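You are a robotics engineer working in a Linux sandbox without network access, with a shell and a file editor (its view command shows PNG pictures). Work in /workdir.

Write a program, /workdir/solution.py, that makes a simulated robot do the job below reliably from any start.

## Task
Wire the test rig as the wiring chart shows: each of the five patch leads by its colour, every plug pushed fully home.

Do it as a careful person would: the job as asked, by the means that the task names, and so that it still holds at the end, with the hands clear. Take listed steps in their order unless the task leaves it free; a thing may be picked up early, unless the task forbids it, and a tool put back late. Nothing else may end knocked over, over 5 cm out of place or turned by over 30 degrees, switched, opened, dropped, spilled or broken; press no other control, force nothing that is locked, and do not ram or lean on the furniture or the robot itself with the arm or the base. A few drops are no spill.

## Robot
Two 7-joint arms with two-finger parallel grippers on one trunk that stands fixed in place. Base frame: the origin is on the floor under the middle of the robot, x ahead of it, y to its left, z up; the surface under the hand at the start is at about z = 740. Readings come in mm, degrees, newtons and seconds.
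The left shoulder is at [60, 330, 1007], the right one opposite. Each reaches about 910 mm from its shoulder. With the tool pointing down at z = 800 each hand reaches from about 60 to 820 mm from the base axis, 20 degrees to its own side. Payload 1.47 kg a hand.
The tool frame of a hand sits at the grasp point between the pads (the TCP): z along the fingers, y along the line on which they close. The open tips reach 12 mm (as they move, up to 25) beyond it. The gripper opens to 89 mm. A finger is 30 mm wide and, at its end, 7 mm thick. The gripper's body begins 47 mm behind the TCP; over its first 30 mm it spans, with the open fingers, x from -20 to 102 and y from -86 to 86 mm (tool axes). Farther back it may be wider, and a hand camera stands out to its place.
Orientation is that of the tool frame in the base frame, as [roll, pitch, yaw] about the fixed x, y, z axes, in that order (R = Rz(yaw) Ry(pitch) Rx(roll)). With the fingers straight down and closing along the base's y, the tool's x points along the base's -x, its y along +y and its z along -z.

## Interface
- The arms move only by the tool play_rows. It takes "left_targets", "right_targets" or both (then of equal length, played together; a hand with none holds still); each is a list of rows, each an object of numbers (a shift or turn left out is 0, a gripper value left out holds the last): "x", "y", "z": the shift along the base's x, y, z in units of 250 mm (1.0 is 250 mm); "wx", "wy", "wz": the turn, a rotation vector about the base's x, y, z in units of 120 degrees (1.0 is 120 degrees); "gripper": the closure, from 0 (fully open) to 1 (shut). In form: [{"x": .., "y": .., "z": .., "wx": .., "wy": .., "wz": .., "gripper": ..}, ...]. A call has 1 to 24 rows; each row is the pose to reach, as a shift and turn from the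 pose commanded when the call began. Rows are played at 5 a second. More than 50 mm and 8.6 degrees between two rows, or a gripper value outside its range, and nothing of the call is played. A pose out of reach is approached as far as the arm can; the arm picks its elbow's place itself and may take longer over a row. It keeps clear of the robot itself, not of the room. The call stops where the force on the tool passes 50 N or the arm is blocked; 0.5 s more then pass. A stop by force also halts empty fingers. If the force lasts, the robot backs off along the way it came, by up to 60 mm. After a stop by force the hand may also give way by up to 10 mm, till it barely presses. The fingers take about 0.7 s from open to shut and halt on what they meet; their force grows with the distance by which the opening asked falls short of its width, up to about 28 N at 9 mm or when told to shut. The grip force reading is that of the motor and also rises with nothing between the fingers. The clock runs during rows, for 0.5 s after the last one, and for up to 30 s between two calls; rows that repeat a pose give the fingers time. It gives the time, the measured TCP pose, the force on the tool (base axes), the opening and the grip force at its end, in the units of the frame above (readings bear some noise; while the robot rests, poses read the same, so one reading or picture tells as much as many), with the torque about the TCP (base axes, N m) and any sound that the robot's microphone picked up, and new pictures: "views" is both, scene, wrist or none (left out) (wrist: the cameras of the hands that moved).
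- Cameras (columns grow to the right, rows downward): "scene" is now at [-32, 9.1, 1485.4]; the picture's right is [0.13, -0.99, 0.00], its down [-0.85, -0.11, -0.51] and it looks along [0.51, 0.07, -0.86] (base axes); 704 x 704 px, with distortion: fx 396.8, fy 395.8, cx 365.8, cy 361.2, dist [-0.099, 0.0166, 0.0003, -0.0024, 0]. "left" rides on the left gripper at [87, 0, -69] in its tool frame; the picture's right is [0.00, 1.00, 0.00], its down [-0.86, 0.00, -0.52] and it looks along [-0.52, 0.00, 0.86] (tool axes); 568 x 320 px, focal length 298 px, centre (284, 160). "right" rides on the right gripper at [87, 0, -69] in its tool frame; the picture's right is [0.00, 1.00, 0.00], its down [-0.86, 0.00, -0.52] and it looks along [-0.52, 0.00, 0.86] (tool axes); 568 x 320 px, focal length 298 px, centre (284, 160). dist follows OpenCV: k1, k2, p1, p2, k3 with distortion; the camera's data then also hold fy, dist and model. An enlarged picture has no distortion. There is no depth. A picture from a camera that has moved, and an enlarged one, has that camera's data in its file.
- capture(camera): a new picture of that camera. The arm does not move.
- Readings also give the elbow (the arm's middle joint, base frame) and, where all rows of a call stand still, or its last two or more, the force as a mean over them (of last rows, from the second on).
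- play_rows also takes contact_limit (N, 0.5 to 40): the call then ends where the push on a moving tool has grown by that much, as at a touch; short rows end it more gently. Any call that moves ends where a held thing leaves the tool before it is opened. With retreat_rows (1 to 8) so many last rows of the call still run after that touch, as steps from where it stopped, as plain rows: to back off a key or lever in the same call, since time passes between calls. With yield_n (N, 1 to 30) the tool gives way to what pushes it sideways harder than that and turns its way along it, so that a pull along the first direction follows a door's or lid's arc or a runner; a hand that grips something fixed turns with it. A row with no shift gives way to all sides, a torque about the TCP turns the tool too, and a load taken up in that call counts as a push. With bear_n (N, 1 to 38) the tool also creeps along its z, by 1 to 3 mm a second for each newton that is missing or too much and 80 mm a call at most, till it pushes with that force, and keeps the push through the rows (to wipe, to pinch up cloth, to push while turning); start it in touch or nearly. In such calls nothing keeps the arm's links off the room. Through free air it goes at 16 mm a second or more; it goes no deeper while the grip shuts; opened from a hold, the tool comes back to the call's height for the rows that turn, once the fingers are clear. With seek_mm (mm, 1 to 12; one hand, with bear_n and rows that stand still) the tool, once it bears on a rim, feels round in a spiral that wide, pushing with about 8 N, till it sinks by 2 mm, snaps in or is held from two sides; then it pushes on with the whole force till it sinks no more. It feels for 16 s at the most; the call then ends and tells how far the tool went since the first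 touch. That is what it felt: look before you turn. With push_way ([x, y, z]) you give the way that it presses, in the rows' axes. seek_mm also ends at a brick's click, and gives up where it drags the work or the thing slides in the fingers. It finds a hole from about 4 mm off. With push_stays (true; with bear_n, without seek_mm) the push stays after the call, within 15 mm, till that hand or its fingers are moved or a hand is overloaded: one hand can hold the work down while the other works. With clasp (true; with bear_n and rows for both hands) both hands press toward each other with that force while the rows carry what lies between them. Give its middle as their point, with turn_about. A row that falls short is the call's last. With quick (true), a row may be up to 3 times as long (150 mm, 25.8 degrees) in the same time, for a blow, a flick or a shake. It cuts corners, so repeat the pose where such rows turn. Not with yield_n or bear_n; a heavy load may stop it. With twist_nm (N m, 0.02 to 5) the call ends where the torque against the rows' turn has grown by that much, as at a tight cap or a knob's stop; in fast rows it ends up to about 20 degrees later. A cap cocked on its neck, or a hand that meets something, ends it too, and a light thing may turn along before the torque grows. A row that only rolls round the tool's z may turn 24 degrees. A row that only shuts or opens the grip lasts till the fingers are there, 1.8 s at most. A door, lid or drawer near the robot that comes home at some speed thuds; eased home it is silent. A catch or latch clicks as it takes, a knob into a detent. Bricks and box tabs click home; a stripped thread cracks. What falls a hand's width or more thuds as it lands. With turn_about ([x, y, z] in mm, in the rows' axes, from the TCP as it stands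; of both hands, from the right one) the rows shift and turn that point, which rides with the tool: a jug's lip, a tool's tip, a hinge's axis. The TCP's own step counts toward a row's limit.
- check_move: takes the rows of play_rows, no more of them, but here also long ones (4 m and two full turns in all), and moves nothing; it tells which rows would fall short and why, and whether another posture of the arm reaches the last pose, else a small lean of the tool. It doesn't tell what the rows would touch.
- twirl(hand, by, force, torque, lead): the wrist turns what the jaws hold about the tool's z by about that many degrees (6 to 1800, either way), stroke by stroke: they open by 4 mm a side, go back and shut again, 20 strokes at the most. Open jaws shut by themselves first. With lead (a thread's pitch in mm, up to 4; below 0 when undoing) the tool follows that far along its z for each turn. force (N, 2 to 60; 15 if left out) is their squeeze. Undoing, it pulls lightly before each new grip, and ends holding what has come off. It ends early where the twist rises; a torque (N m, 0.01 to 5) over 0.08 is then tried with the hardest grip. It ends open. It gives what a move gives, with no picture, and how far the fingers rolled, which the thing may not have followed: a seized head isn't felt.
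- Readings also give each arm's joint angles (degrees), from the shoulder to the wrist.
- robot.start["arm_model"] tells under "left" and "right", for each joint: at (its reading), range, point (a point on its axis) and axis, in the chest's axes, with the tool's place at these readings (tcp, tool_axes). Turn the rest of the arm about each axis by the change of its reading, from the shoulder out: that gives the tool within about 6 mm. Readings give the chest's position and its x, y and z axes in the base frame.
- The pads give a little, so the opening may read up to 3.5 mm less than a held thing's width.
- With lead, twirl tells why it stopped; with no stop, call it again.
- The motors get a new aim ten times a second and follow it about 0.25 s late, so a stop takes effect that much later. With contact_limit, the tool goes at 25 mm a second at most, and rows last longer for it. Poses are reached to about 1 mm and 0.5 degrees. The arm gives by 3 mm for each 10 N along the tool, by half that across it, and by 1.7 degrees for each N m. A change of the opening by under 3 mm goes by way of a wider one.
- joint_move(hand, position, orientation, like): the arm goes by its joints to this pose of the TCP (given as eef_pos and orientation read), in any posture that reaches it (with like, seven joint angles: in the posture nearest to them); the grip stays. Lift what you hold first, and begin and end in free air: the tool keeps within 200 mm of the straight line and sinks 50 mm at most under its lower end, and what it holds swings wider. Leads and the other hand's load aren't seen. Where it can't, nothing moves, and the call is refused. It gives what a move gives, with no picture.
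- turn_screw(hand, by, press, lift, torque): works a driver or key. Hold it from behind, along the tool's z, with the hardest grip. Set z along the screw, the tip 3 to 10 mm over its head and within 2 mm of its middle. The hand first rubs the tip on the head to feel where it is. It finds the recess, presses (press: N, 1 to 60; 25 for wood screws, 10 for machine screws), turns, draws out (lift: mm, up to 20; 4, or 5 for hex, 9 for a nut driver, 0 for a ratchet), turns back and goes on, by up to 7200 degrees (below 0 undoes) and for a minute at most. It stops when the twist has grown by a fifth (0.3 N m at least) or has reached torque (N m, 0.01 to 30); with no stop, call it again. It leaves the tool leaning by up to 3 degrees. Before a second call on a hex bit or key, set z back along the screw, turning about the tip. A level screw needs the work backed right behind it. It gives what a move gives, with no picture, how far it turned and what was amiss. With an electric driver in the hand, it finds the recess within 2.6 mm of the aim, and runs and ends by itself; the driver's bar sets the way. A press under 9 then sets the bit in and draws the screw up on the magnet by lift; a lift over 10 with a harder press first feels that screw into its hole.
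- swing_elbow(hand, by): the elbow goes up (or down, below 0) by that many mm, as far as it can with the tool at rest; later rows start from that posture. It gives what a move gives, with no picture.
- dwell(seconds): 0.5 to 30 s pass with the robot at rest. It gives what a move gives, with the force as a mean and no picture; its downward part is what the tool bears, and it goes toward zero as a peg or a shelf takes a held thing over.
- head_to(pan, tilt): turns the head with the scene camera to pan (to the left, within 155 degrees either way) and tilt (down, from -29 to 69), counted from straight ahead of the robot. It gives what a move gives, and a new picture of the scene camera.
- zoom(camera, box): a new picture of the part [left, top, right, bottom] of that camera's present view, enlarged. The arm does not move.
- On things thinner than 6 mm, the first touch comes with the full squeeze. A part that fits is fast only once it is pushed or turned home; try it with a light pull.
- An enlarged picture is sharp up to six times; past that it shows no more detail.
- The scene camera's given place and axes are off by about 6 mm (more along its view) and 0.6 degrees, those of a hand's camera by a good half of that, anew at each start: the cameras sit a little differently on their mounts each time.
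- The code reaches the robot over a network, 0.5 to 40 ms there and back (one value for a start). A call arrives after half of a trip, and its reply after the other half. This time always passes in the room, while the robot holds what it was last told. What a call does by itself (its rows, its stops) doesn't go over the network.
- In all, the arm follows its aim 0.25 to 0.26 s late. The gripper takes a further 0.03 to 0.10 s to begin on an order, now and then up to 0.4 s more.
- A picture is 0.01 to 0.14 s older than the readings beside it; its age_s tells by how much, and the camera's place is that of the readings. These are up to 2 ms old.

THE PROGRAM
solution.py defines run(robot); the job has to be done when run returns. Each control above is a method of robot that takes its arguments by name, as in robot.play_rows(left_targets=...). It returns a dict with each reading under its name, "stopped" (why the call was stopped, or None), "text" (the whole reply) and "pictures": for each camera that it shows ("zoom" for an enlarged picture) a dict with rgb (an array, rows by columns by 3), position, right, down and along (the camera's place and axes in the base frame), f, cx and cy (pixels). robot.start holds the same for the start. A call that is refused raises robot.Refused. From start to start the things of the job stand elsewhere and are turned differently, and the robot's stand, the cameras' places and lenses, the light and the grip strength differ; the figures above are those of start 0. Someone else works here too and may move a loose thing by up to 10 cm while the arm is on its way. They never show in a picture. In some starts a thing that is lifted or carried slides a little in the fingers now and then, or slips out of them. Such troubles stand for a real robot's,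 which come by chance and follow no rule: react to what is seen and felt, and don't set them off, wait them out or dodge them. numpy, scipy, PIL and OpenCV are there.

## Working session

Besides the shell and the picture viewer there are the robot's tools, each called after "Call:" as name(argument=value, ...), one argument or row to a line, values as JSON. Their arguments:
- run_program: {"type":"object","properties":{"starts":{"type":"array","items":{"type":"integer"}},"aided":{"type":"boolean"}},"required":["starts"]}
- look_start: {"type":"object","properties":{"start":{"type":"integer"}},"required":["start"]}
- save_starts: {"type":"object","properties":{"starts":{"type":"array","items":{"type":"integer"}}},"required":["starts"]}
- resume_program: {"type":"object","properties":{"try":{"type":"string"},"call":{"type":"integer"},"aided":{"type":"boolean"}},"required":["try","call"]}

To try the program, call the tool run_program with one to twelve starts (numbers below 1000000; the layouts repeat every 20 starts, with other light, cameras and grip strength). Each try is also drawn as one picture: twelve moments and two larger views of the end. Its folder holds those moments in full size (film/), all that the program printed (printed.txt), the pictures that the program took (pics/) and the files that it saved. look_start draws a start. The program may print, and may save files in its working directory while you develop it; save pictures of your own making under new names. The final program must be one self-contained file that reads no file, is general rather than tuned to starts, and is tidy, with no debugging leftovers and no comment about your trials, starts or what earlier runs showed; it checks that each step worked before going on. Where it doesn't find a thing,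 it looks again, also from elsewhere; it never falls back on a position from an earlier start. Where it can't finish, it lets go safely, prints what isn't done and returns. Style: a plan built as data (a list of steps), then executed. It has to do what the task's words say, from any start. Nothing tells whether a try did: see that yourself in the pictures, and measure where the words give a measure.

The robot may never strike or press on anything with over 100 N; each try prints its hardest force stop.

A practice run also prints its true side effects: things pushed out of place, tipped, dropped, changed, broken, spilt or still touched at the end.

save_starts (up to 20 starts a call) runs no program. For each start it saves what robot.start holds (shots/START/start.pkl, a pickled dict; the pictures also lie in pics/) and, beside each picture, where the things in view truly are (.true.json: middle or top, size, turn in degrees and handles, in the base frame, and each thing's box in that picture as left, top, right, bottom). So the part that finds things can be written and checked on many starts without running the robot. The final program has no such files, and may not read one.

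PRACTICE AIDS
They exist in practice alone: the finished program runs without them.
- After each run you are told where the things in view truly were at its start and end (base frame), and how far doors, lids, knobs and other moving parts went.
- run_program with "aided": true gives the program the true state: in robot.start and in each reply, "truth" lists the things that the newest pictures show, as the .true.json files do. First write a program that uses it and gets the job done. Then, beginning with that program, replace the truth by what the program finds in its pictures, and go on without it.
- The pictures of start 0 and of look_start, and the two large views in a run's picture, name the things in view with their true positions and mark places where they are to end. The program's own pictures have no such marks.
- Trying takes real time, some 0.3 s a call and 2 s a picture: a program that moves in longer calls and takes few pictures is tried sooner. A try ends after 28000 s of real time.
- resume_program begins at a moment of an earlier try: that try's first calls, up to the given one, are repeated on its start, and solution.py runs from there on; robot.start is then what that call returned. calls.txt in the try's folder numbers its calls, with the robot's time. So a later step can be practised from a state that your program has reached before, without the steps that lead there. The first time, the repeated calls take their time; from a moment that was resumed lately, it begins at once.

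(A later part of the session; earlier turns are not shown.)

Call:
run_program(
  starts=[153,140,167,156,169,170,171,172,174,175,178,179],
  aided=true,
)

```text
start 153: the program ran to its end; ended at 1599 s after 1084 calls; force stops 0; side effects: none; picture: runs/035_start153/film.png
truly, at the start (base frame, mm): red patch lead middle [466.0, 482.0, 748.0]; red banana plug middle [359.0, 488.0, 751.0], turned -82.0 degrees; red banana plug middle [364.0, 448.0, 751.0], turned -82.0 degrees; black patch lead middle [476.0, 407.0, 748.0]; black banana plug middle [369.0, 412.0, 751.0], turned -82.0 degrees; black banana plug middle [375.0, 373.0, 751.0], turned -82.0 degrees; green patch lead middle [487.0, 332.0, 748.0]; green banana plug middle [380.0, 337.0, 751.0], turned -82.0 degrees; green banana plug middle [385.0, 298.0, 751.0], turned -82.0 degrees; yellow patch lead middle [485.0, -238.0, 748.0]; yellow banana plug middle [380.0, -216.0, 751.0], turned -91.0 degrees; yellow banana plug middle [380.0, -256.0, 751.0], turned -91.0 degrees; blue patch lead middle [484.0, -314.0, 748.0]; blue banana plug middle [379.0, -292.0, 751.0], turned -91.0 degrees; blue banana plug middle [379.0, -332.0, 751.0], turned -91.0 degrees; test rig middle [459.0, 40.0, 783.0], turned -91.0 degrees
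truly, at the end (base frame, mm): red patch lead middle [478.0, 142.0, 910.0]; red banana plug middle [482.0, 87.0, 807.0], turned 91.0 degrees; red banana plug middle [450.0, 212.0, 827.0], turned -92.0 degrees; black patch lead middle [493.0, 123.0, 889.0]; black banana plug middle [447.0, 88.0, 807.0], turned 93.0 degrees; black banana plug middle [449.0, 164.0, 827.0], turned -91.0 degrees; green patch lead middle [412.0, 133.0, 854.0]; green banana plug middle [413.0, 188.0, 827.0], turned 89.0 degrees; green banana plug middle [412.0, 53.0, 807.0], turned -1.0 degrees; yellow patch lead middle [498.0, -70.0, 895.0]; yellow banana plug middle [481.0, -5.0, 807.0], turned -91.0 degrees; yellow banana plug middle [447.0, -124.0, 807.0], turned -90.0 degrees; blue patch lead middle [459.0, -51.0, 892.0]; blue banana plug middle [429.0, -4.0, 807.0], turned 179.0 degrees; blue banana plug middle [410.0, -72.0, 807.0], turned -91.0 degrees; white banana plug middle [378.0, -368.0, 751.0], turned -91.0 degrees
connect red BRIDGE DC +: the red plug has to be laid down afresh
connect green BRIDGE EARTH: no loose green plug was within reach
connect green BRIDGE EARTH: no loose green plug was within reach
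connect green BRIDGE EARTH: no loose green plug was within reach
connect green BRIDGE EARTH: the plug left the fingers
connect green SUPPLY EARTH: no loose green plug was within reach
All five leads are connected.
calls 951 pictures 235 cpu 349

start 140: the program ran to its end; ended at 507 s after 345 calls; force stops 0; side effects: none; picture: runs/035_start140/film.png
truly, at the start (base frame, mm): red patch lead middle [458.0, 471.0, 748.0]; red banana plug middle [352.0, 485.0, 751.0], turned -87.0 degrees; red banana plug middle [354.0, 445.0, 751.0], turned -87.0 degrees; black patch lead middle [462.0, 394.0, 748.0]; black banana plug middle [356.0, 409.0, 751.0], turned -87.0 degrees; black banana plug middle [358.0, 369.0, 751.0], turned -87.0 degrees; green patch lead middle [466.0, 319.0, 748.0]; green banana plug middle [360.0, 333.0, 751.0], turned -87.0 degrees; green banana plug middle [362.0, 293.0, 751.0], turned -87.0 degrees; yellow patch lead middle [424.0, -240.0, 748.0]; yellow banana plug middle [321.0, -213.0, 751.0], turned -94.0 degrees; yellow banana plug middle [319.0, -253.0, 751.0], turned -94.0 degrees; blue patch lead middle [420.0, -316.0, 748.0]; blue banana plug middle [316.0, -289.0, 751.0], turned -94.0 degrees; blue banana plug middle [314.0, -329.0, 751.0], turned -94.0 degrees; test rig middle [470.0, 40.0, 783.0], turned -90.0 degrees
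truly, at the end (base frame, mm): red patch lead middle [499.0, 147.0, 908.0]; red banana plug middle [492.0, 88.0, 807.0], turned 90.0 degrees; red banana plug middle [458.0, 212.0, 827.0], turned -91.0 degrees; black patch lead middle [503.0, 129.0, 877.0]; black banana plug middle [457.0, 88.0, 807.0], turned 90.0 degrees; black banana plug middle [458.0, 164.0, 827.0], turned -75.0 degrees; green patch lead middle [464.0, 126.0, 890.0]; green banana plug middle [422.0, 188.0, 827.0], turned -75.0 degrees; green banana plug middle [422.0, 52.0, 807.0], turned 1.0 degrees; yellow patch lead middle [518.0, -77.0, 880.0]; yellow banana plug middle [492.0, -4.0, 807.0], turned 180.0 degrees; yellow banana plug middle [460.0, -124.0, 807.0], turned -91.0 degrees; blue patch lead middle [473.0, -51.0, 888.0]; blue banana plug middle [440.0, -4.0, 807.0], turned 180.0 degrees; blue banana plug middle [422.0, -72.0, 807.0], turned -90.0 degrees; second lead tray middle [388.0, -314.0, 744.0], turned -94.0 degrees
All five leads are connected.
calls 300 pictures 75 cpu 73

start 167: the program ran to its end; ended at 565 s after 408 calls; force stops 0; side effects: none; picture: runs/035_start167/film.png
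truly, at the start (base frame, mm): red patch lead middle [420.0, 381.0, 748.0]; red banana plug middle [314.0, 384.0, 751.0], turned -81.0 degrees; red banana plug middle [320.0, 345.0, 751.0], turned -81.0 degrees; black patch lead middle [432.0, 305.0, 748.0]; black banana plug middle [325.0, 309.0, 751.0], turned -81.0 degrees; black banana plug middle [331.0, 270.0, 751.0], turned -81.0 degrees; green patch lead middle [443.0, 230.0, 748.0]; green banana plug middle [337.0, 234.0, 751.0], turned -81.0 degrees; green banana plug middle [343.0, 194.0, 751.0], turned -81.0 degrees; yellow patch lead middle [428.0, -381.0, 748.0]; yellow banana plug middle [337.0, -324.0, 751.0], turned -111.0 degrees; yellow banana plug middle [323.0, -362.0, 751.0], turned -111.0 degrees; blue patch lead middle [401.0, -452.0, 748.0]; blue banana plug middle [310.0, -395.0, 751.0], turned -111.0 degrees; blue banana plug middle [296.0, -433.0, 751.0], turned -111.0 degrees; test rig middle [418.0, -66.0, 783.0], turned -90.0 degrees
truly, at the end (base frame, mm): red patch lead middle [436.0, 38.0, 911.0]; red banana plug middle [440.0, -18.0, 807.0], turned 90.0 degrees; red banana plug middle [406.0, 107.0, 827.0], turned -91.0 degrees; black patch lead middle [452.0, 24.0, 879.0]; black banana plug middle [405.0, -18.0, 807.0], turned -179.0 degrees; black banana plug middle [406.0, 58.0, 827.0], turned -90.0 degrees; green patch lead middle [412.0, 18.0, 887.0]; green banana plug middle [370.0, 82.0, 827.0], turned -90.0 degrees; green banana plug middle [369.0, -54.0, 807.0], turned 1.0 degrees; yellow patch lead middle [464.0, -186.0, 879.0]; yellow banana plug middle [440.0, -110.0, 807.0], turned 167.0 degrees; yellow banana plug middle [407.0, -230.0, 807.0], turned -105.0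 degrees; blue patch lead middle [419.0, -164.0, 882.0]; blue banana plug middle [388.0, -109.0, 807.0], turned 164.0 degrees; blue banana plug middle [369.0, -177.0, 807.0], turned -121.0 degrees; second lead tray middle [371.0, -440.0, 744.0], turned -111.0 degrees
connect red BRIDGE DC +: the red plug has to be laid down afresh
All five leads are connected.
calls 360 pictures 83 cpu 80

start 156: the program ran to its end; ended at 557 s after 390 calls; force stops 0; side effects: none; picture: runs/035_start156/film.png
truly, at the start (base frame, mm): red patch lead middle [423.0, 419.0, 748.0]; red banana plug middle [318.0, 432.0, 751.0], turned -86.0 degrees; red banana plug middle [320.0, 393.0, 751.0], turned -87.0 degrees; black patch lead middle [428.0, 343.0, 748.0]; black banana plug middle [322.0, 357.0, 751.0], turned -86.0 degrees; black banana plug middle [325.0, 317.0, 751.0], turned -87.0 degrees; green patch lead middle [433.0, 267.0, 748.0]; green banana plug middle [327.0, 281.0, 751.0], turned -86.0 degrees; green banana plug middle [329.0, 241.0, 751.0], turned -87.0 degrees; yellow patch lead middle [377.0, -291.0, 748.0]; yellow banana plug middle [273.0, -264.0, 751.0], turned -93.0 degrees; yellow banana plug middle [271.0, -304.0, 751.0], turned -94.0 degrees; blue patch lead middle [372.0, -367.0, 748.0]; blue banana plug middle [269.0, -340.0, 751.0], turned -93.0 degrees; blue banana plug middle [266.0, -380.0, 751.0], turned -94.0 degrees; first lead tray middle [396.0, 341.0, 744.0], turned -86.0 degrees
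truly, at the end (base frame, mm): red patch lead middle [435.0, 94.0, 912.0]; red banana plug middle [437.0, 39.0, 807.0], turned 89.0 degrees; red banana plug middle [407.0, 164.0, 827.0], turned -92.0 degrees; black patch lead middle [447.0, 84.0, 875.0]; black banana plug middle [402.0, 41.0, 807.0], turned 88.0 degrees; black banana plug middle [406.0, 117.0, 827.0], turned -91.0 degrees; green patch lead middle [410.0, 76.0, 891.0]; green banana plug middle [371.0, 142.0, 827.0], turned -92.0 degrees; green banana plug middle [366.0, 6.0, 807.0], turned -2.0 degrees; yellow patch lead middle [450.0, -118.0, 894.0]; yellow banana plug middle [434.0, -53.0, 807.0], turned -93.0 degrees; yellow banana plug middle [398.0, -171.0, 807.0], turned -92.0 degrees; blue patch lead middle [412.0, -98.0, 891.0]; blue banana plug middle [382.0, -51.0, 807.0], turned 178.0 degrees; blue banana plug middle [362.0, -118.0, 807.0], turned -92.0 degrees; second lead tray middle [340.0, -365.0, 744.0], turned -94.0 degrees
connect black BRIDGE DC -: the black plug has to be laid down afresh
All five leads are connected.
calls 342 pictures 81 cpu 91

start 169: the program ran to its end; ended at 515 s after 371 calls; force stops 0; side effects: none; picture: runs/035_start169/film.png
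truly, at the start (base frame, mm): red patch lead middle [482.0, 435.0, 748.0]; red banana plug middle [375.0, 442.0, 751.0], turned -83.0 degrees; red banana plug middle [380.0, 402.0, 751.0], turned -83.0 degrees; black patch lead middle [492.0, 359.0, 748.0]; black banana plug middle [385.0, 366.0, 751.0], turned -83.0 degrees; black banana plug middle [390.0, 327.0, 751.0], turned -83.0 degrees; green patch lead middle [501.0, 284.0, 748.0]; green banana plug middle [394.0, 291.0, 751.0], turned -83.0 degrees; green banana plug middle [399.0, 251.0, 751.0], turned -83.0 degrees; yellow patch lead middle [512.0, -301.0, 748.0]; yellow banana plug middle [409.0, -271.0, 751.0], turned -95.0 degrees; yellow banana plug middle [405.0, -311.0, 751.0], turned -96.0 degrees; blue patch lead middle [504.0, -376.0, 748.0]; blue banana plug middle [402.0, -346.0, 751.0], turned -95.0 degrees; blue banana plug middle [398.0, -386.0, 751.0], turned -96.0 degrees; test rig middle [470.0, -10.0, 783.0], turned -90.0 degrees
truly, at the end (base frame, mm): red patch lead middle [490.0, 93.0, 911.0]; red banana plug middle [492.0, 38.0, 807.0], turned 90.0 degrees; red banana plug middle [458.0, 162.0, 827.0], turned -91.0 degrees; black patch lead middle [504.0, 79.0, 882.0]; black banana plug middle [457.0, 38.0, 807.0], turned -179.0 degrees; black banana plug middle [458.0, 114.0, 827.0], turned -90.0 degrees; green patch lead middle [463.0, 73.0, 893.0]; green banana plug middle [422.0, 138.0, 827.0], turned -90.0 degrees; green banana plug middle [422.0, 2.0, 807.0], turned 0.0 degrees; yellow patch lead middle [502.0, -123.0, 867.0]; yellow banana plug middle [492.0, -54.0, 807.0], turned 89.0 degrees; yellow banana plug middle [460.0, -174.0, 807.0], turned -89.0 degrees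; blue patch lead middle [479.0, -96.0, 867.0]; blue banana plug middle [440.0, -54.0, 807.0], turned -179.0 degrees; blue banana plug middle [422.0, -122.0, 807.0], turned -90.0 degrees; white banana plug middle [395.0, -422.0, 751.0], turned -95.0 degrees
All five leads are connected.
calls 325 pictures 80 cpu 75

start 170: the program ran to its end; ended at 507 s after 373 calls; force stops 0; side effects: none; picture: runs/035_start170/film.png
truly, at the start (base frame, mm): red patch lead middle [439.0, 361.0, 748.0]; red banana plug middle [336.0, 386.0, 751.0], turned -93.0 degrees; red banana plug middle [334.0, 346.0, 751.0], turned -93.0 degrees; black patch lead middle [436.0, 285.0, 748.0]; black banana plug middle [332.0, 310.0, 751.0], turned -93.0 degrees; black banana plug middle [330.0, 270.0, 751.0], turned -93.0 degrees; green patch lead middle [432.0, 209.0, 748.0]; green banana plug middle [328.0, 234.0, 751.0], turned -93.0 degrees; green banana plug middle [326.0, 194.0, 751.0], turned -93.0 degrees; yellow patch lead middle [360.0, -336.0, 748.0]; yellow banana plug middle [255.0, -319.0, 751.0], turned -88.0 degrees; yellow banana plug middle [256.0, -359.0, 751.0], turned -88.0 degrees; blue patch lead middle [363.0, -412.0, 748.0]; blue banana plug middle [257.0, -395.0, 751.0], turned -88.0 degrees; blue banana plug middle [259.0, -435.0, 751.0], turned -88.0 degrees; test rig middle [420.0, -60.0, 783.0], turned -90.0 degrees
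truly, at the end (base frame, mm): red patch lead middle [441.0, 44.0, 911.0]; red banana plug middle [442.0, -12.0, 807.0], turned 90.0 degrees; red banana plug middle [408.0, 112.0, 827.0], turned -91.0 degrees; black patch lead middle [454.0, 28.0, 879.0]; black banana plug middle [407.0, -12.0, 807.0], turned 91.0 degrees; black banana plug middle [408.0, 64.0, 827.0], turned -90.0 degrees; green patch lead middle [414.0, 23.0, 882.0]; green banana plug middle [372.0, 88.0, 827.0], turned -90.0 degrees; green banana plug middle [372.0, -48.0, 807.0], turned 0.0 degrees; yellow patch lead middle [469.0, -179.0, 876.0]; yellow banana plug middle [442.0, -104.0, 807.0], turned 180.0 degrees; yellow banana plug middle [410.0, -224.0, 807.0], turned -105.0 degrees; blue patch lead middle [422.0, -155.0, 886.0]; blue banana plug middle [390.0, -104.0, 807.0], turned 165.0 degrees; blue banana plug middle [372.0, -172.0, 807.0], turned -105.0 degrees; second lead tray middle [331.0, -413.0, 744.0], turned -88.0 degrees
All five leads are connected.
calls 328 pictures 77 cpu 76

start 171: the program ran to its end; ended at 515 s after 370 calls; force stops 0; side effects: none; picture: runs/035_start171/film.png
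truly, at the start (base frame, mm): red patch lead middle [439.0, 416.0, 748.0]; red banana plug middle [335.0, 438.0, 751.0], turned -91.0 degrees; red banana plug middle [334.0, 398.0, 751.0], turned -91.0 degrees; black patch lead middle [438.0, 340.0, 748.0]; black banana plug middle [333.0, 362.0, 751.0], turned -91.0 degrees; black banana plug middle [333.0, 322.0, 751.0], turned -91.0 degrees; green patch lead middle [436.0, 264.0, 748.0]; green banana plug middle [332.0, 286.0, 751.0], turned -91.0 degrees; green banana plug middle [331.0, 246.0, 751.0], turned -91.0 degrees; yellow patch lead middle [412.0, -281.0, 748.0]; yellow banana plug middle [306.0, -266.0, 751.0], turned -87.0 degrees; yellow banana plug middle [308.0, -305.0, 751.0], turned -88.0 degrees; blue patch lead middle [415.0, -357.0, 748.0]; blue banana plug middle [309.0, -341.0, 751.0], turned -87.0 degrees; blue banana plug middle [311.0, -381.0, 751.0], turned -88.0 degrees; test rig middle [408.0, -10.0, 783.0], turned -91.0 degrees
truly, at the end (base frame, mm): red patch lead middle [427.0, 91.0, 912.0]; red banana plug middle [431.0, 37.0, 807.0], turned 92.0 degrees; red banana plug middle [398.0, 162.0, 827.0], turned -92.0 degrees; black patch lead middle [443.0, 77.0, 886.0]; black banana plug middle [396.0, 38.0, 807.0], turned 180.0 degrees; black banana plug middle [398.0, 114.0, 827.0], turned -91.0 degrees; green patch lead middle [403.0, 73.0, 891.0]; green banana plug middle [362.0, 138.0, 827.0], turned -91.0 degrees; green banana plug middle [360.0, 2.0, 807.0], turned -1.0 degrees; yellow patch lead middle [455.0, -131.0, 874.0]; yellow banana plug middle [430.0, -55.0, 807.0], turned 179.0 degrees; yellow banana plug middle [396.0, -174.0, 807.0], turned -106.0 degrees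; blue patch lead middle [371.0, -118.0, 855.0]; blue banana plug middle [359.0, -122.0, 807.0], turned -106.0 degrees; blue banana plug middle [378.0, -54.0, 807.0], turned -1.0 degrees; white banana plug middle [312.0, -417.0, 751.0], turned -87.0 degrees
All five leads are connected.
calls 325 pictures 77 cpu 77

start 172: the program ran to its end; ended at 526 s after 386 calls; force stops 0; side effects: none; picture: runs/035_start172/film.png
truly, at the start (base frame, mm): red patch lead middle [426.0, 428.0, 748.0]; red banana plug middle [320.0, 433.0, 751.0], turned -82.0 degrees; red banana plug middle [325.0, 394.0, 751.0], turned -82.0 degrees; black patch lead middle [437.0, 352.0, 748.0]; black banana plug middle [330.0, 358.0, 751.0], turned -82.0 degrees; black banana plug middle [335.0, 318.0, 751.0], turned -82.0 degrees; green patch lead middle [447.0, 277.0, 748.0]; green banana plug middle [340.0, 283.0, 751.0], turned -82.0 degrees; green banana plug middle [346.0, 243.0, 751.0], turned -82.0 degrees; yellow patch lead middle [418.0, -321.0, 748.0]; yellow banana plug middle [325.0, -269.0, 751.0], turned -108.0 degrees; yellow banana plug middle [313.0, -307.0, 751.0], turned -108.0 degrees; blue patch lead middle [395.0, -393.0, 748.0]; blue banana plug middle [301.0, -341.0, 751.0], turned -108.0 degrees; blue banana plug middle [289.0, -379.0, 751.0], turned -108.0 degrees; first lead tray middle [405.0, 348.0, 744.0], turned -82.0 degrees
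truly, at the end (base frame, mm): red patch lead middle [442.0, 95.0, 910.0]; red banana plug middle [446.0, 39.0, 807.0], turned 91.0 degrees; red banana plug middle [410.0, 163.0, 827.0], turned -89.0 degrees; black patch lead middle [455.0, 77.0, 880.0]; black banana plug middle [411.0, 39.0, 807.0], turned 91.0 degrees; black banana plug middle [410.0, 115.0, 827.0], turned -89.0 degrees; green patch lead middle [417.0, 73.0, 889.0]; green banana plug middle [374.0, 138.0, 827.0], turned -89.0 degrees; green banana plug middle [376.0, 2.0, 807.0], turned 1.0 degrees; yellow patch lead middle [474.0, -125.0, 879.0]; yellow banana plug middle [447.0, -53.0, 807.0], turned -178.0 degrees; yellow banana plug middle [417.0, -173.0, 807.0], turned -89.0 degrees; blue patch lead middle [426.0, -103.0, 890.0]; blue banana plug middle [395.0, -54.0, 807.0], turned -179.0 degrees; blue banana plug middle [378.0, -122.0, 807.0], turned -104.0 degrees; second lead tray middle [364.0, -383.0, 744.0], turned -108.0 degrees
connect red BRIDGE DC +: the red plug has to be laid down afresh
All five leads are connected.
calls 338 pictures 81 cpu 73

start 174: the program ran to its end; ended at 505 s after 358 calls; force stops 0; side effects: none; picture: runs/035_start174/film.png
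truly, at the start (base frame, mm): red patch lead middle [438.0, 358.0, 748.0]; red banana plug middle [335.0, 383.0, 751.0], turned -93.0 degrees; red banana plug middle [333.0, 344.0, 751.0], turned -93.0 degrees; black patch lead middle [435.0, 282.0, 748.0]; black banana plug middle [331.0, 308.0, 751.0], turned -93.0 degrees; black banana plug middle [329.0, 268.0, 751.0], turned -93.0 degrees; green patch lead middle [431.0, 206.0, 748.0]; green banana plug middle [327.0, 232.0, 751.0], turned -93.0 degrees; green banana plug middle [325.0, 192.0, 751.0], turned -93.0 degrees; yellow patch lead middle [442.0, -361.0, 748.0]; yellow banana plug middle [343.0, -322.0, 751.0], turned -100.0 degrees; yellow banana plug middle [335.0, -361.0, 751.0], turned -101.0 degrees; blue patch lead middle [428.0, -436.0, 748.0]; blue banana plug middle [329.0, -397.0, 751.0], turned -100.0 degrees; blue banana plug middle [321.0, -436.0, 751.0], turned -101.0 degrees; test rig middle [409.0, -64.0, 783.0], turned -91.0 degrees
truly, at the end (base frame, mm): red patch lead middle [430.0, 39.0, 912.0]; red banana plug middle [432.0, -17.0, 807.0], turned 90.0 degrees; red banana plug middle [399.0, 108.0, 827.0], turned -91.0 degrees; black patch lead middle [446.0, 25.0, 877.0]; black banana plug middle [397.0, -16.0, 807.0], turned 180.0 degrees; black banana plug middle [398.0, 60.0, 827.0], turned -90.0 degrees; green patch lead middle [401.0, 18.0, 874.0]; green banana plug middle [363.0, 84.0, 827.0], turned -91.0 degrees; green banana plug middle [361.0, -52.0, 807.0], turned -1.0 degrees; yellow patch lead middle [453.0, -187.0, 880.0]; yellow banana plug middle [430.0, -109.0, 807.0], turned 179.0 degrees; yellow banana plug middle [397.0, -228.0, 807.0], turned -121.0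 degrees; blue patch lead middle [409.0, -163.0, 882.0]; blue banana plug middle [378.0, -108.0, 807.0], turned 164.0 degrees; blue banana plug middle [360.0, -176.0, 807.0], turned -121.0 degrees; white banana plug middle [315.0, -471.0, 751.0], turned -100.0 degrees
All five leads are connected.
calls 313 pictures 75 cpu 75

start 175: the program ran to its end; ended at 539 s after 379 calls; force stops 0; side effects: none; picture: runs/035_start175/film.png
truly, at the start (base frame, mm): red patch lead middle [483.0, 411.0, 748.0]; red banana plug middle [377.0, 425.0, 751.0], turned -87.0 degrees; red banana plug middle [379.0, 385.0, 751.0], turned -87.0 degrees; black patch lead middle [487.0, 334.0, 748.0]; black banana plug middle [381.0, 349.0, 751.0], turned -87.0 degrees; black banana plug middle [383.0, 309.0, 751.0], turned -87.0 degrees; green patch lead middle [491.0, 258.0, 748.0]; green banana plug middle [385.0, 273.0, 751.0], turned -87.0 degrees; green banana plug middle [387.0, 233.0, 751.0], turned -87.0 degrees; yellow patch lead middle [464.0, -285.0, 748.0]; yellow banana plug middle [358.0, -270.0, 751.0], turned -87.0 degrees; yellow banana plug middle [361.0, -310.0, 751.0], turned -87.0 degrees; blue patch lead middle [468.0, -361.0, 748.0]; blue banana plug middle [363.0, -346.0, 751.0], turned -87.0 degrees; blue banana plug middle [365.0, -386.0, 751.0], turned -87.0 degrees; test rig middle [465.0, -14.0, 783.0], turned -91.0 degrees
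truly, at the end (base frame, mm): red patch lead middle [485.0, 89.0, 911.0]; red banana plug middle [488.0, 34.0, 807.0], turned 90.0 degrees; red banana plug middle [455.0, 158.0, 827.0], turned -92.0 degrees; black patch lead middle [496.0, 80.0, 874.0]; black banana plug middle [453.0, 34.0, 807.0], turned 90.0 degrees; black banana plug middle [455.0, 110.0, 827.0], turned -90.0 degrees; green patch lead middle [460.0, 70.0, 890.0]; green banana plug middle [419.0, 135.0, 827.0], turned -91.0 degrees; green banana plug middle [417.0, -2.0, 807.0], turned 0.0 degrees; yellow patch lead middle [504.0, -125.0, 893.0]; yellow banana plug middle [486.0, -58.0, 807.0], turned -90.0 degrees; yellow banana plug middle [453.0, -178.0, 807.0], turned -90.0 degrees; blue patch lead middle [466.0, -104.0, 889.0]; blue banana plug middle [434.0, -57.0, 807.0], turned 179.0 degrees; blue banana plug middle [415.0, -125.0, 807.0], turned -91.0 degrees; white banana plug middle [367.0, -422.0, 751.0], turned -87.0 degrees
connect black BRIDGE DC -: the black plug has to be laid down afresh
All five leads are connected.
calls 331 pictures 81 cpu 79

start 178: the program ran to its end; ended at 483 s after 354 calls; force stops 0; side effects: none; picture: runs/035_start178/film.png
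truly, at the start (base frame, mm): red patch lead middle [412.0, 411.0, 748.0]; red banana plug middle [307.0, 431.0, 751.0], turned -90.0 degrees; red banana plug middle [307.0, 391.0, 751.0], turned -90.0 degrees; black patch lead middle [412.0, 335.0, 748.0]; black banana plug middle [307.0, 355.0, 751.0], turned -90.0 degrees; black banana plug middle [307.0, 315.0, 751.0], turned -90.0 degrees; green patch lead middle [412.0, 259.0, 748.0]; green banana plug middle [307.0, 279.0, 751.0], turned -90.0 degrees; green banana plug middle [307.0, 239.0, 751.0], turned -90.0 degrees; yellow patch lead middle [432.0, -293.0, 748.0]; yellow banana plug middle [328.0, -269.0, 751.0], turned -92.0 degrees; yellow banana plug middle [327.0, -309.0, 751.0], turned -92.0 degrees; blue patch lead middle [429.0, -369.0, 748.0]; blue banana plug middle [325.0, -345.0, 751.0], turned -92.0 degrees; blue banana plug middle [324.0, -385.0, 751.0], turned -92.0 degrees; test rig middle [430.0, -10.0, 783.0], turned -86.0 degrees
truly, at the end (base frame, mm): red patch lead middle [461.0, 106.0, 898.0]; red banana plug middle [448.0, 39.0, 807.0], turned -175.0 degrees; red banana plug middle [404.0, 160.0, 827.0], turned -86.0 degrees; black patch lead middle [457.0, 83.0, 877.0]; black banana plug middle [413.0, 36.0, 807.0], turned -175.0 degrees; black banana plug middle [408.0, 112.0, 827.0], turned -86.0 degrees; green patch lead middle [417.0, 72.0, 890.0]; green banana plug middle [370.0, 133.0, 827.0], turned -85.0 degrees; green banana plug middle [381.0, -2.0, 807.0], turned 3.0 degrees; yellow patch lead middle [480.0, -117.0, 891.0]; yellow banana plug middle [455.0, -53.0, 807.0], turned -86.0 degrees; yellow banana plug middle [432.0, -175.0, 807.0], turned -85.0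 degrees; blue patch lead middle [438.0, -104.0, 888.0]; blue banana plug middle [403.0, -57.0, 807.0], turned -176.0 degrees; blue banana plug middle [390.0, -126.0, 807.0], turned -101.0 degrees; second lead tray middle [398.0, -368.0, 744.0], turned -92.0 degrees
All five leads are connected.
calls 309 pictures 75 cpu 71

start 179: the program ran to its end; ended at 803 s after 559 calls; force stops 0; side effects: none; picture: runs/035_start179/film.png
truly, at the start (base frame, mm): red patch lead middle [412.0, 427.0, 748.0]; red banana plug middle [306.0, 443.0, 751.0], turned -88.0 degrees; red banana plug middle [307.0, 403.0, 751.0], turned -88.0 degrees; black patch lead middle [414.0, 350.0, 748.0]; black banana plug middle [309.0, 367.0, 751.0], turned -88.0 degrees; black banana plug middle [310.0, 327.0, 751.0], turned -88.0 degrees; green patch lead middle [416.0, 274.0, 748.0]; green banana plug middle [311.0, 291.0, 751.0], turned -88.0 degrees; green banana plug middle [312.0, 251.0, 751.0], turned -88.0 degrees; yellow patch lead middle [423.0, -302.0, 748.0]; yellow banana plug middle [323.0, -266.0, 751.0], turned -99.0 degrees; yellow banana plug middle [317.0, -305.0, 751.0], turned -99.0 degrees; blue patch lead middle [411.0, -377.0, 748.0]; blue banana plug middle [311.0, -341.0, 751.0], turned -99.0 degrees; blue banana plug middle [305.0, -380.0, 751.0], turned -99.0 degrees; test rig middle [411.0, -15.0, 783.0], turned -91.0 degrees
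truly, at the end (base frame, mm): red patch lead middle [437.0, 89.0, 908.0]; red banana plug middle [434.0, 33.0, 807.0], turned 88.0 degrees; red banana plug middle [401.0, 157.0, 827.0], turned -91.0 degrees; black patch lead middle [426.0, 63.0, 909.0]; black banana plug middle [399.0, 33.0, 807.0], turned 90.0 degrees; black banana plug middle [400.0, 109.0, 827.0], turned -91.0 degrees; green patch lead middle [401.0, 64.0, 897.0]; green banana plug middle [365.0, 133.0, 827.0], turned -90.0 degrees; green banana plug middle [363.0, -2.0, 807.0], turned 0.0 degrees; yellow patch lead middle [458.0, -134.0, 878.0]; yellow banana plug middle [433.0, -59.0, 807.0], turned 179.0 degrees; yellow banana plug middle [399.0, -179.0, 807.0], turned -106.0 degrees; blue patch lead middle [410.0, -108.0, 890.0]; blue banana plug middle [381.0, -59.0, 807.0], turned 179.0 degrees; blue banana plug middle [362.0, -126.0, 807.0], turned -107.0 degrees; white banana plug middle [299.0, -416.0, 751.0], turned -99.0 degrees
connect red BRIDGE DC +: the red plug has to be laid down afresh
connect red BRIDGE DC +: the red plug has to be laid down afresh
connect red BRIDGE DC +: the red plug has to be laid down afresh
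connect red BRIDGE DC +: the red plug has to be laid down afresh
connect red BRIDGE DC +: the red plug has to be laid down afresh
connect red BRIDGE DC +: the red plug has to be laid down afresh
connect black BRIDGE DC -: no loose black plug was within reach
All five leads are connected.
calls 490 pictures 122 cpu 118
```

```bash
cd /workdir; sed -n '/connect (.red., .SUPPLY +/,/connect (.black., .SUPPLY -/p' runs/035_start179/dev.txt | cut -c1-240 | grep -v "== park\|== recover\|rig now\|look_round"
```

```text
129.0 call 88 == connect ('red', 'SUPPLY +') cpu 14
  stereo #26 red [311.0, 403.0, 752.0] true [([306.0, 443.0, 751.0], -88.0, 90), ([307.0, 403.0, 751.0], -88.0, 90)]
     found c[307.2, 442.5, 751.9] psi 2 tilt 92.8 roll 1 [0.91, 0.88] clutter 0.091
     found c[308.2, 402.6, 752.3] psi 1 tilt 92.3 roll -1 [0.85, 0.92] clutter 0.012
  refit #28 c[308.3, 403.5, 752.2] psi 1 tilt 92.2 roll -2 [0.97] true [([307.0, 403.0, 751.0], -88.0, 90)]
  closed left pose [330.0, 404.0, 771.0, 1.0, -0.0, 62.0] nominal [-8.2  0.  25.3] held [-8.2 -0.  24.9] w 12.8 true [([308.0, 404.0, 752.0], -89.0, 90)]
  way in left yaw 0 gate rise 10 cramp 0
  grip #30 c[401.6, 156.9, 860.3] psi -166 tilt 0.9 roll 15 [0.92 0.87] true [([401.0, 157.0, 860.0], -91.0, 1)] held [-8.8 -0.5 25.7] slant 61.2 anchors [[0.6, -0.1, 0.0], [0.5, 0.4, 0.0]]
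   settled 0 [ 0.5 -0.3  0.6]
    171.9 l n9 [381.0, 157.7, 857.6, -0.8, -0.1, -29.1] F [0.5, 0.0, -2.9] w 12.8 27.8 q [31, -20, -4, 164, -58, 16, -100] el 1301 stopped in row 9 (left hand): touch
   probe True [-0.  -0.1 -7.1]
    174.0 l n8 [381.4, 157.2, 848.4, -0.6, -0.1, -29.8] F [-7.87, 4.86, 15.83] w 13.2 27.7 q [28, -17, -2, 164, -65, 14, -94] el 1300 heard: snap
   pressed 20 clearance 3.6 True sunk 9.2 F [-9.0, 6.2, 20.1] T [0.17, -0.04, 0.11]
   pressed 20 clearance 3.5 True sunk 0.1 F [-8.2, 4.6, 20.2] T [0.14, -0.11, 0.11]
  after SUPPLY + [401.4 156.9 815.5] [([286.0, 49.0, 749.0], 103.0, 79), ([401.0, 157.0, 827.0], -91.0, 0)]
179.2 call 115 == connect ('red', 'BRIDGE DC +') cpu 19
  stereo #32 red [252.0, 22.0, 761.0] true [([286.0, 49.0, 749.0], 103.0, 79), ([401.0, 157.0, 827.0], -91.0, 0)]
     found c[285.9, 48.4, 750.7] psi 13 tilt 80.7 roll -2 [0.9, 0.9] clutter 0.016
  refit #34 c[286.4, 49.0, 750.8] psi 12 tilt 80.5 roll 3 [0.92] true [([286.0, 49.0, 749.0], 103.0, 79)]
  closed left pose [296.0, 51.0, 773.0, 12.0, -0.0, 6.0] nominal [ 4.2  0.  21.9] held [ 4.3  0.  22. ] w 13.4 true [([286.0, 48.0, 749.0], 103.0, 79)]
  after BRIDGE DC + [433.7  32.4 795.5] [([286.0, 48.0, 749.0], 103.0, 79), ([401.0, 157.0, 827.0], -91.0, 0)]
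connect red BRIDGE DC +: the red plug has to be laid down afresh
198.6 call 129 == put_down ('left',) cpu 23
    206.7 l n14 [221.7, 47.5, 771.0, 15.1, -0.1, 9.7] F [0.1, 0.9, 0.7] w 13.4 27.8 q [66, 0, -9, 156, 19, 29, -125] el 1298 stopped in row 14 (left hand): touch
215.7 call 137 == connect ('red', 'BRIDGE DC +') cpu 23
  stereo #38 red [270.0, 61.0, 752.0] true [([267.0, 61.0, 748.0], 92.0, 84), ([401.0, 157.0, 827.0], -91.0, 0)]
     found c[267.5, 60.9, 749.2] psi 2 tilt 89.2 roll -5 [0.83, 0.87] clutter 0.018
  refit #40 c[267.8, 61.5, 749.2] psi 2 tilt 89.0 roll -1 [0.97] true [([267.0, 61.0, 748.0], 92.0, 84)]
  closed left pose [280.0, 62.0, 772.0, 2.0, -0.0, 14.0] nominal [ 3.7  0.  23.9] held [ 4.4 -0.  24.3] w 13.0 true [([268.0, 63.0, 748.0], 92.0, 84)]
  after BRIDGE DC + [433.7  32.4 795.5] [([268.0, 63.0, 748.0], 92.0, 84), ([401.0, 157.0, 827.0], -91.0, 0)]
connect red BRIDGE DC +: the red plug has to be laid down afresh
237.7 call 154 == put_down ('left',) cpu 27
    245.8 l n14 [222.3, 46.8, 773.2, 14.8, 0.0, 10.0] F [0.5, 0.6, 1.1] w 13.0 27.6 q [89, 0, -32, 155, 19, 30, -125] el 1300 stopped in row 14 (left hand): touch
254.6 call 162 == connect ('red', 'BRIDGE DC +') cpu 27
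  stereo #44 red [266.0, 61.0, 752.0] true [([263.0, 61.0, 748.0], 93.0, 85), ([401.0, 157.0, 827.0], -91.0, 0)]
     found c[263.6, 60.0, 749.6] psi 3 tilt 87.9 roll -3 [0.86, 0.94] clutter 0.02
  refit #46 c[263.5, 60.6, 749.5] psi 2 tilt 87.9 roll -1 [0.94] true [([263.0, 61.0, 748.0], 93.0, 85)]
  closed left pose [275.0, 61.0, 772.0, 2.0, -0.0, 13.0] nominal [ 3.7  0.  23.9] held [ 3.3 -0.  23.7] w 12.9 true [([263.0, 61.0, 748.0], 92.0, 85)]
  after BRIDGE DC + [433.7  32.4 795.5] [([263.0, 61.0, 748.0], 92.0, 85), ([401.0, 157.0, 827.0], -91.0, 0)]
connect red BRIDGE DC +: the red plug has to be laid down afresh
278.7 call 180 == put_down ('left',) cpu 32
    286.6 l n14 [221.8, 46.8, 773.1, 15.0, 0.2, 9.8] F [-0.1, 1.2, 0.9] w 12.9 27.6 q [95, 0, -38, 155, 18, 30, -124] el 1301 stopped in row 14 (left hand): touch
296.1 call 188 == connect ('red', 'BRIDGE DC +') cpu 32
  stereo #50 red [262.0, 59.0, 752.0] true [([259.0, 59.0, 747.0], 94.0, 86), ([401.0, 157.0, 827.0], -91.0, 0)]
     found c[259.7, 58.6, 749.8] psi 3 tilt 88.7 roll -4 [0.83, 0.92] clutter 0.02
  refit #52 c[260.3, 59.0, 749.8] psi 4 tilt 88.5 roll -2 [0.91] true [([259.0, 59.0, 747.0], 94.0, 86)]
  closed left pose [272.0, 60.0, 772.0, 4.0, -0.0, 14.0] nominal [ 3.7  0.  23.9] held [ 4.8 -0.  24.5] w 13.2 true [([260.0, 59.0, 747.0], 93.0, 86)]
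  after BRIDGE DC + [433.7  32.4 795.5] [([260.0, 59.0, 747.0], 93.0, 86), ([401.0, 157.0, 827.0], -91.0, 0)]
connect red BRIDGE DC +: the red plug has to be laid down afresh
318.3 call 205 == put_down ('left',) cpu 36
    326.1 l n14 [221.6, 46.1, 774.4, 15.1, 0.0, 9.6] F [0.0, 1.0, 0.7] w 13.2 27.7 q [87, -1, -30, 155, 18, 30, -124] el 1301 stopped in row 13 (left hand): touch
335.6 call 213 == connect ('red', 'BRIDGE DC +') cpu 36
  stereo #56 red [260.0, 58.0, 752.0] true [([256.0, 57.0, 747.0], 95.0, 87), ([401.0, 157.0, 827.0], -91.0, 0)]
     found c[256.6, 56.4, 747.9] psi 5 tilt 91.0 roll -1 [0.89, 0.89] clutter 0.022
  refit #58 c[256.7, 57.0, 747.9] psi 5 tilt 90.8 roll -2 [0.97] true [([256.0, 57.0, 747.0], 95.0, 87)]
  closed left pose [270.0, 58.0, 770.0, 5.0, -0.0, 16.0] nominal [ 3.7  0.  23.9] held [ 3.   0.  23.4] w 13.2 true [([256.0, 56.0, 747.0], 95.0, 87)]
  after BRIDGE DC + [433.7  32.4 795.5] [([256.0, 56.0, 747.0], 95.0, 87), ([401.0, 157.0, 827.0], -91.0, 0)]
connect red BRIDGE DC +: the red plug has to be laid down afresh
358.8 call 230 == put_down ('left',) cpu 42
    366.9 l n14 [221.9, 47.6, 771.7, 15.2, 0.1, 9.8] F [-0.4, 0.7, 0.9] w 13.2 28.1 q [91, 0, -34, 155, 19, 30, -125] el 1301 stopped in row 14 (left hand): touch
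376.0 call 238 == connect ('red', 'BRIDGE DC +') cpu 42
  stereo #62 red [266.0, 60.0, 752.0] true [([265.0, 60.0, 748.0], 93.0, 84), ([401.0, 157.0, 827.0], -91.0, 0)]
     found c[265.7, 59.4, 749.5] psi 2 tilt 87.5 roll -3 [0.83, 0.92] clutter 0.019
  refit #64 c[265.5, 59.9, 749.4] psi 3 tilt 87.5 roll -1 [0.94] true [([265.0, 60.0, 748.0], 93.0, 84)]
  closed left pose [277.0, 60.0, 772.0, 3.0, -0.0, 13.0] nominal [ 3.7  0.  23.9] held [ 4.   0.  23.5] w 13.3 true [([265.0, 59.0, 748.0], 93.0, 84)]
  after BRIDGE DC + [433.7  32.4 795.5] [([265.0, 59.0, 748.0], 93.0, 84), ([401.0, 157.0, 827.0], -91.0, 0)]
connect red BRIDGE DC +: the red plug has to be laid down afresh
397.4 call 255 == put_down ('left',) cpu 46
    405.3 l n14 [221.5, 46.8, 772.4, 15.1, 0.0, 9.9] F [-0.4, -0.3, 1.2] w 12.9 27.8 q [88, 0, -31, 155, 19, 30, -125] el 1300 stopped in row 14 (left hand): touch
415.2 call 263 == connect ('red', 'BRIDGE DC +') cpu 46
  stereo #68 red [258.0, 58.0, 752.0] true [([257.0, 58.0, 747.0], 94.0, 87), ([401.0, 157.0, 827.0], -91.0, 0)]
     found c[257.9, 57.8, 748.2] psi 3 tilt 85.2 roll -3 [0.8, 0.88] clutter 0.021
  refit #70 c[257.6, 58.7, 748.4] psi 3 tilt 85.3 roll -8 [0.92] true [([257.0, 58.0, 747.0], 94.0, 87)]
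  closed left pose [274.0, 55.0, 773.0, 3.0, 10.0, 31.0] nominal [-1.   0.  27.9] held [-1.6  0.  28.3] w 12.9 true [([257.0, 58.0, 748.0], 95.0, 89)]
  way in left yaw 0 gate rise 10 cramp 0
  grip #71 c[434.7, 32.6, 840.7] psi 3 tilt 4.4 roll 4 [0.85 0.95] true [([434.0, 33.0, 840.0], 87.0, 4)] held [-1.5 -0.4 29.1] slant 31.5 anchors [[1.8, -0.3, -0.0], [0.2, 0.3, 0.0]]
   settled 1 [ 0.1 -0.2  0.3]
   probe False [ 0.1  0.5 -9. ]
    449.6 l n8 [408.3, 33.0, 823.5, -0.2, 0.4, -59.5] F [-4.32, 5.4, 16.18] w 12.9 28.2 q [69, 10, -12, 146, -106, 47, -27] el 1284 heard: snap
   pressed 20 clearance 2.1 True sunk 7.9 F [-5.6, 6.3, 19.7] T [0.2, -0.28, 0.14]
   pressed 20 clearance 2.0 True sunk 0.1 F [-4.0, 4.8, 20.8] T [0.21, -0.3, 0.16]
  after BRIDGE DC + [433.7  32.4 795.5] [([434.0, 33.0, 807.0], 88.0, 0), ([401.0, 157.0, 827.0], -91.0, 0)]
454.8 call 291 == connect ('black', 'SUPPLY -') cpu 51
```

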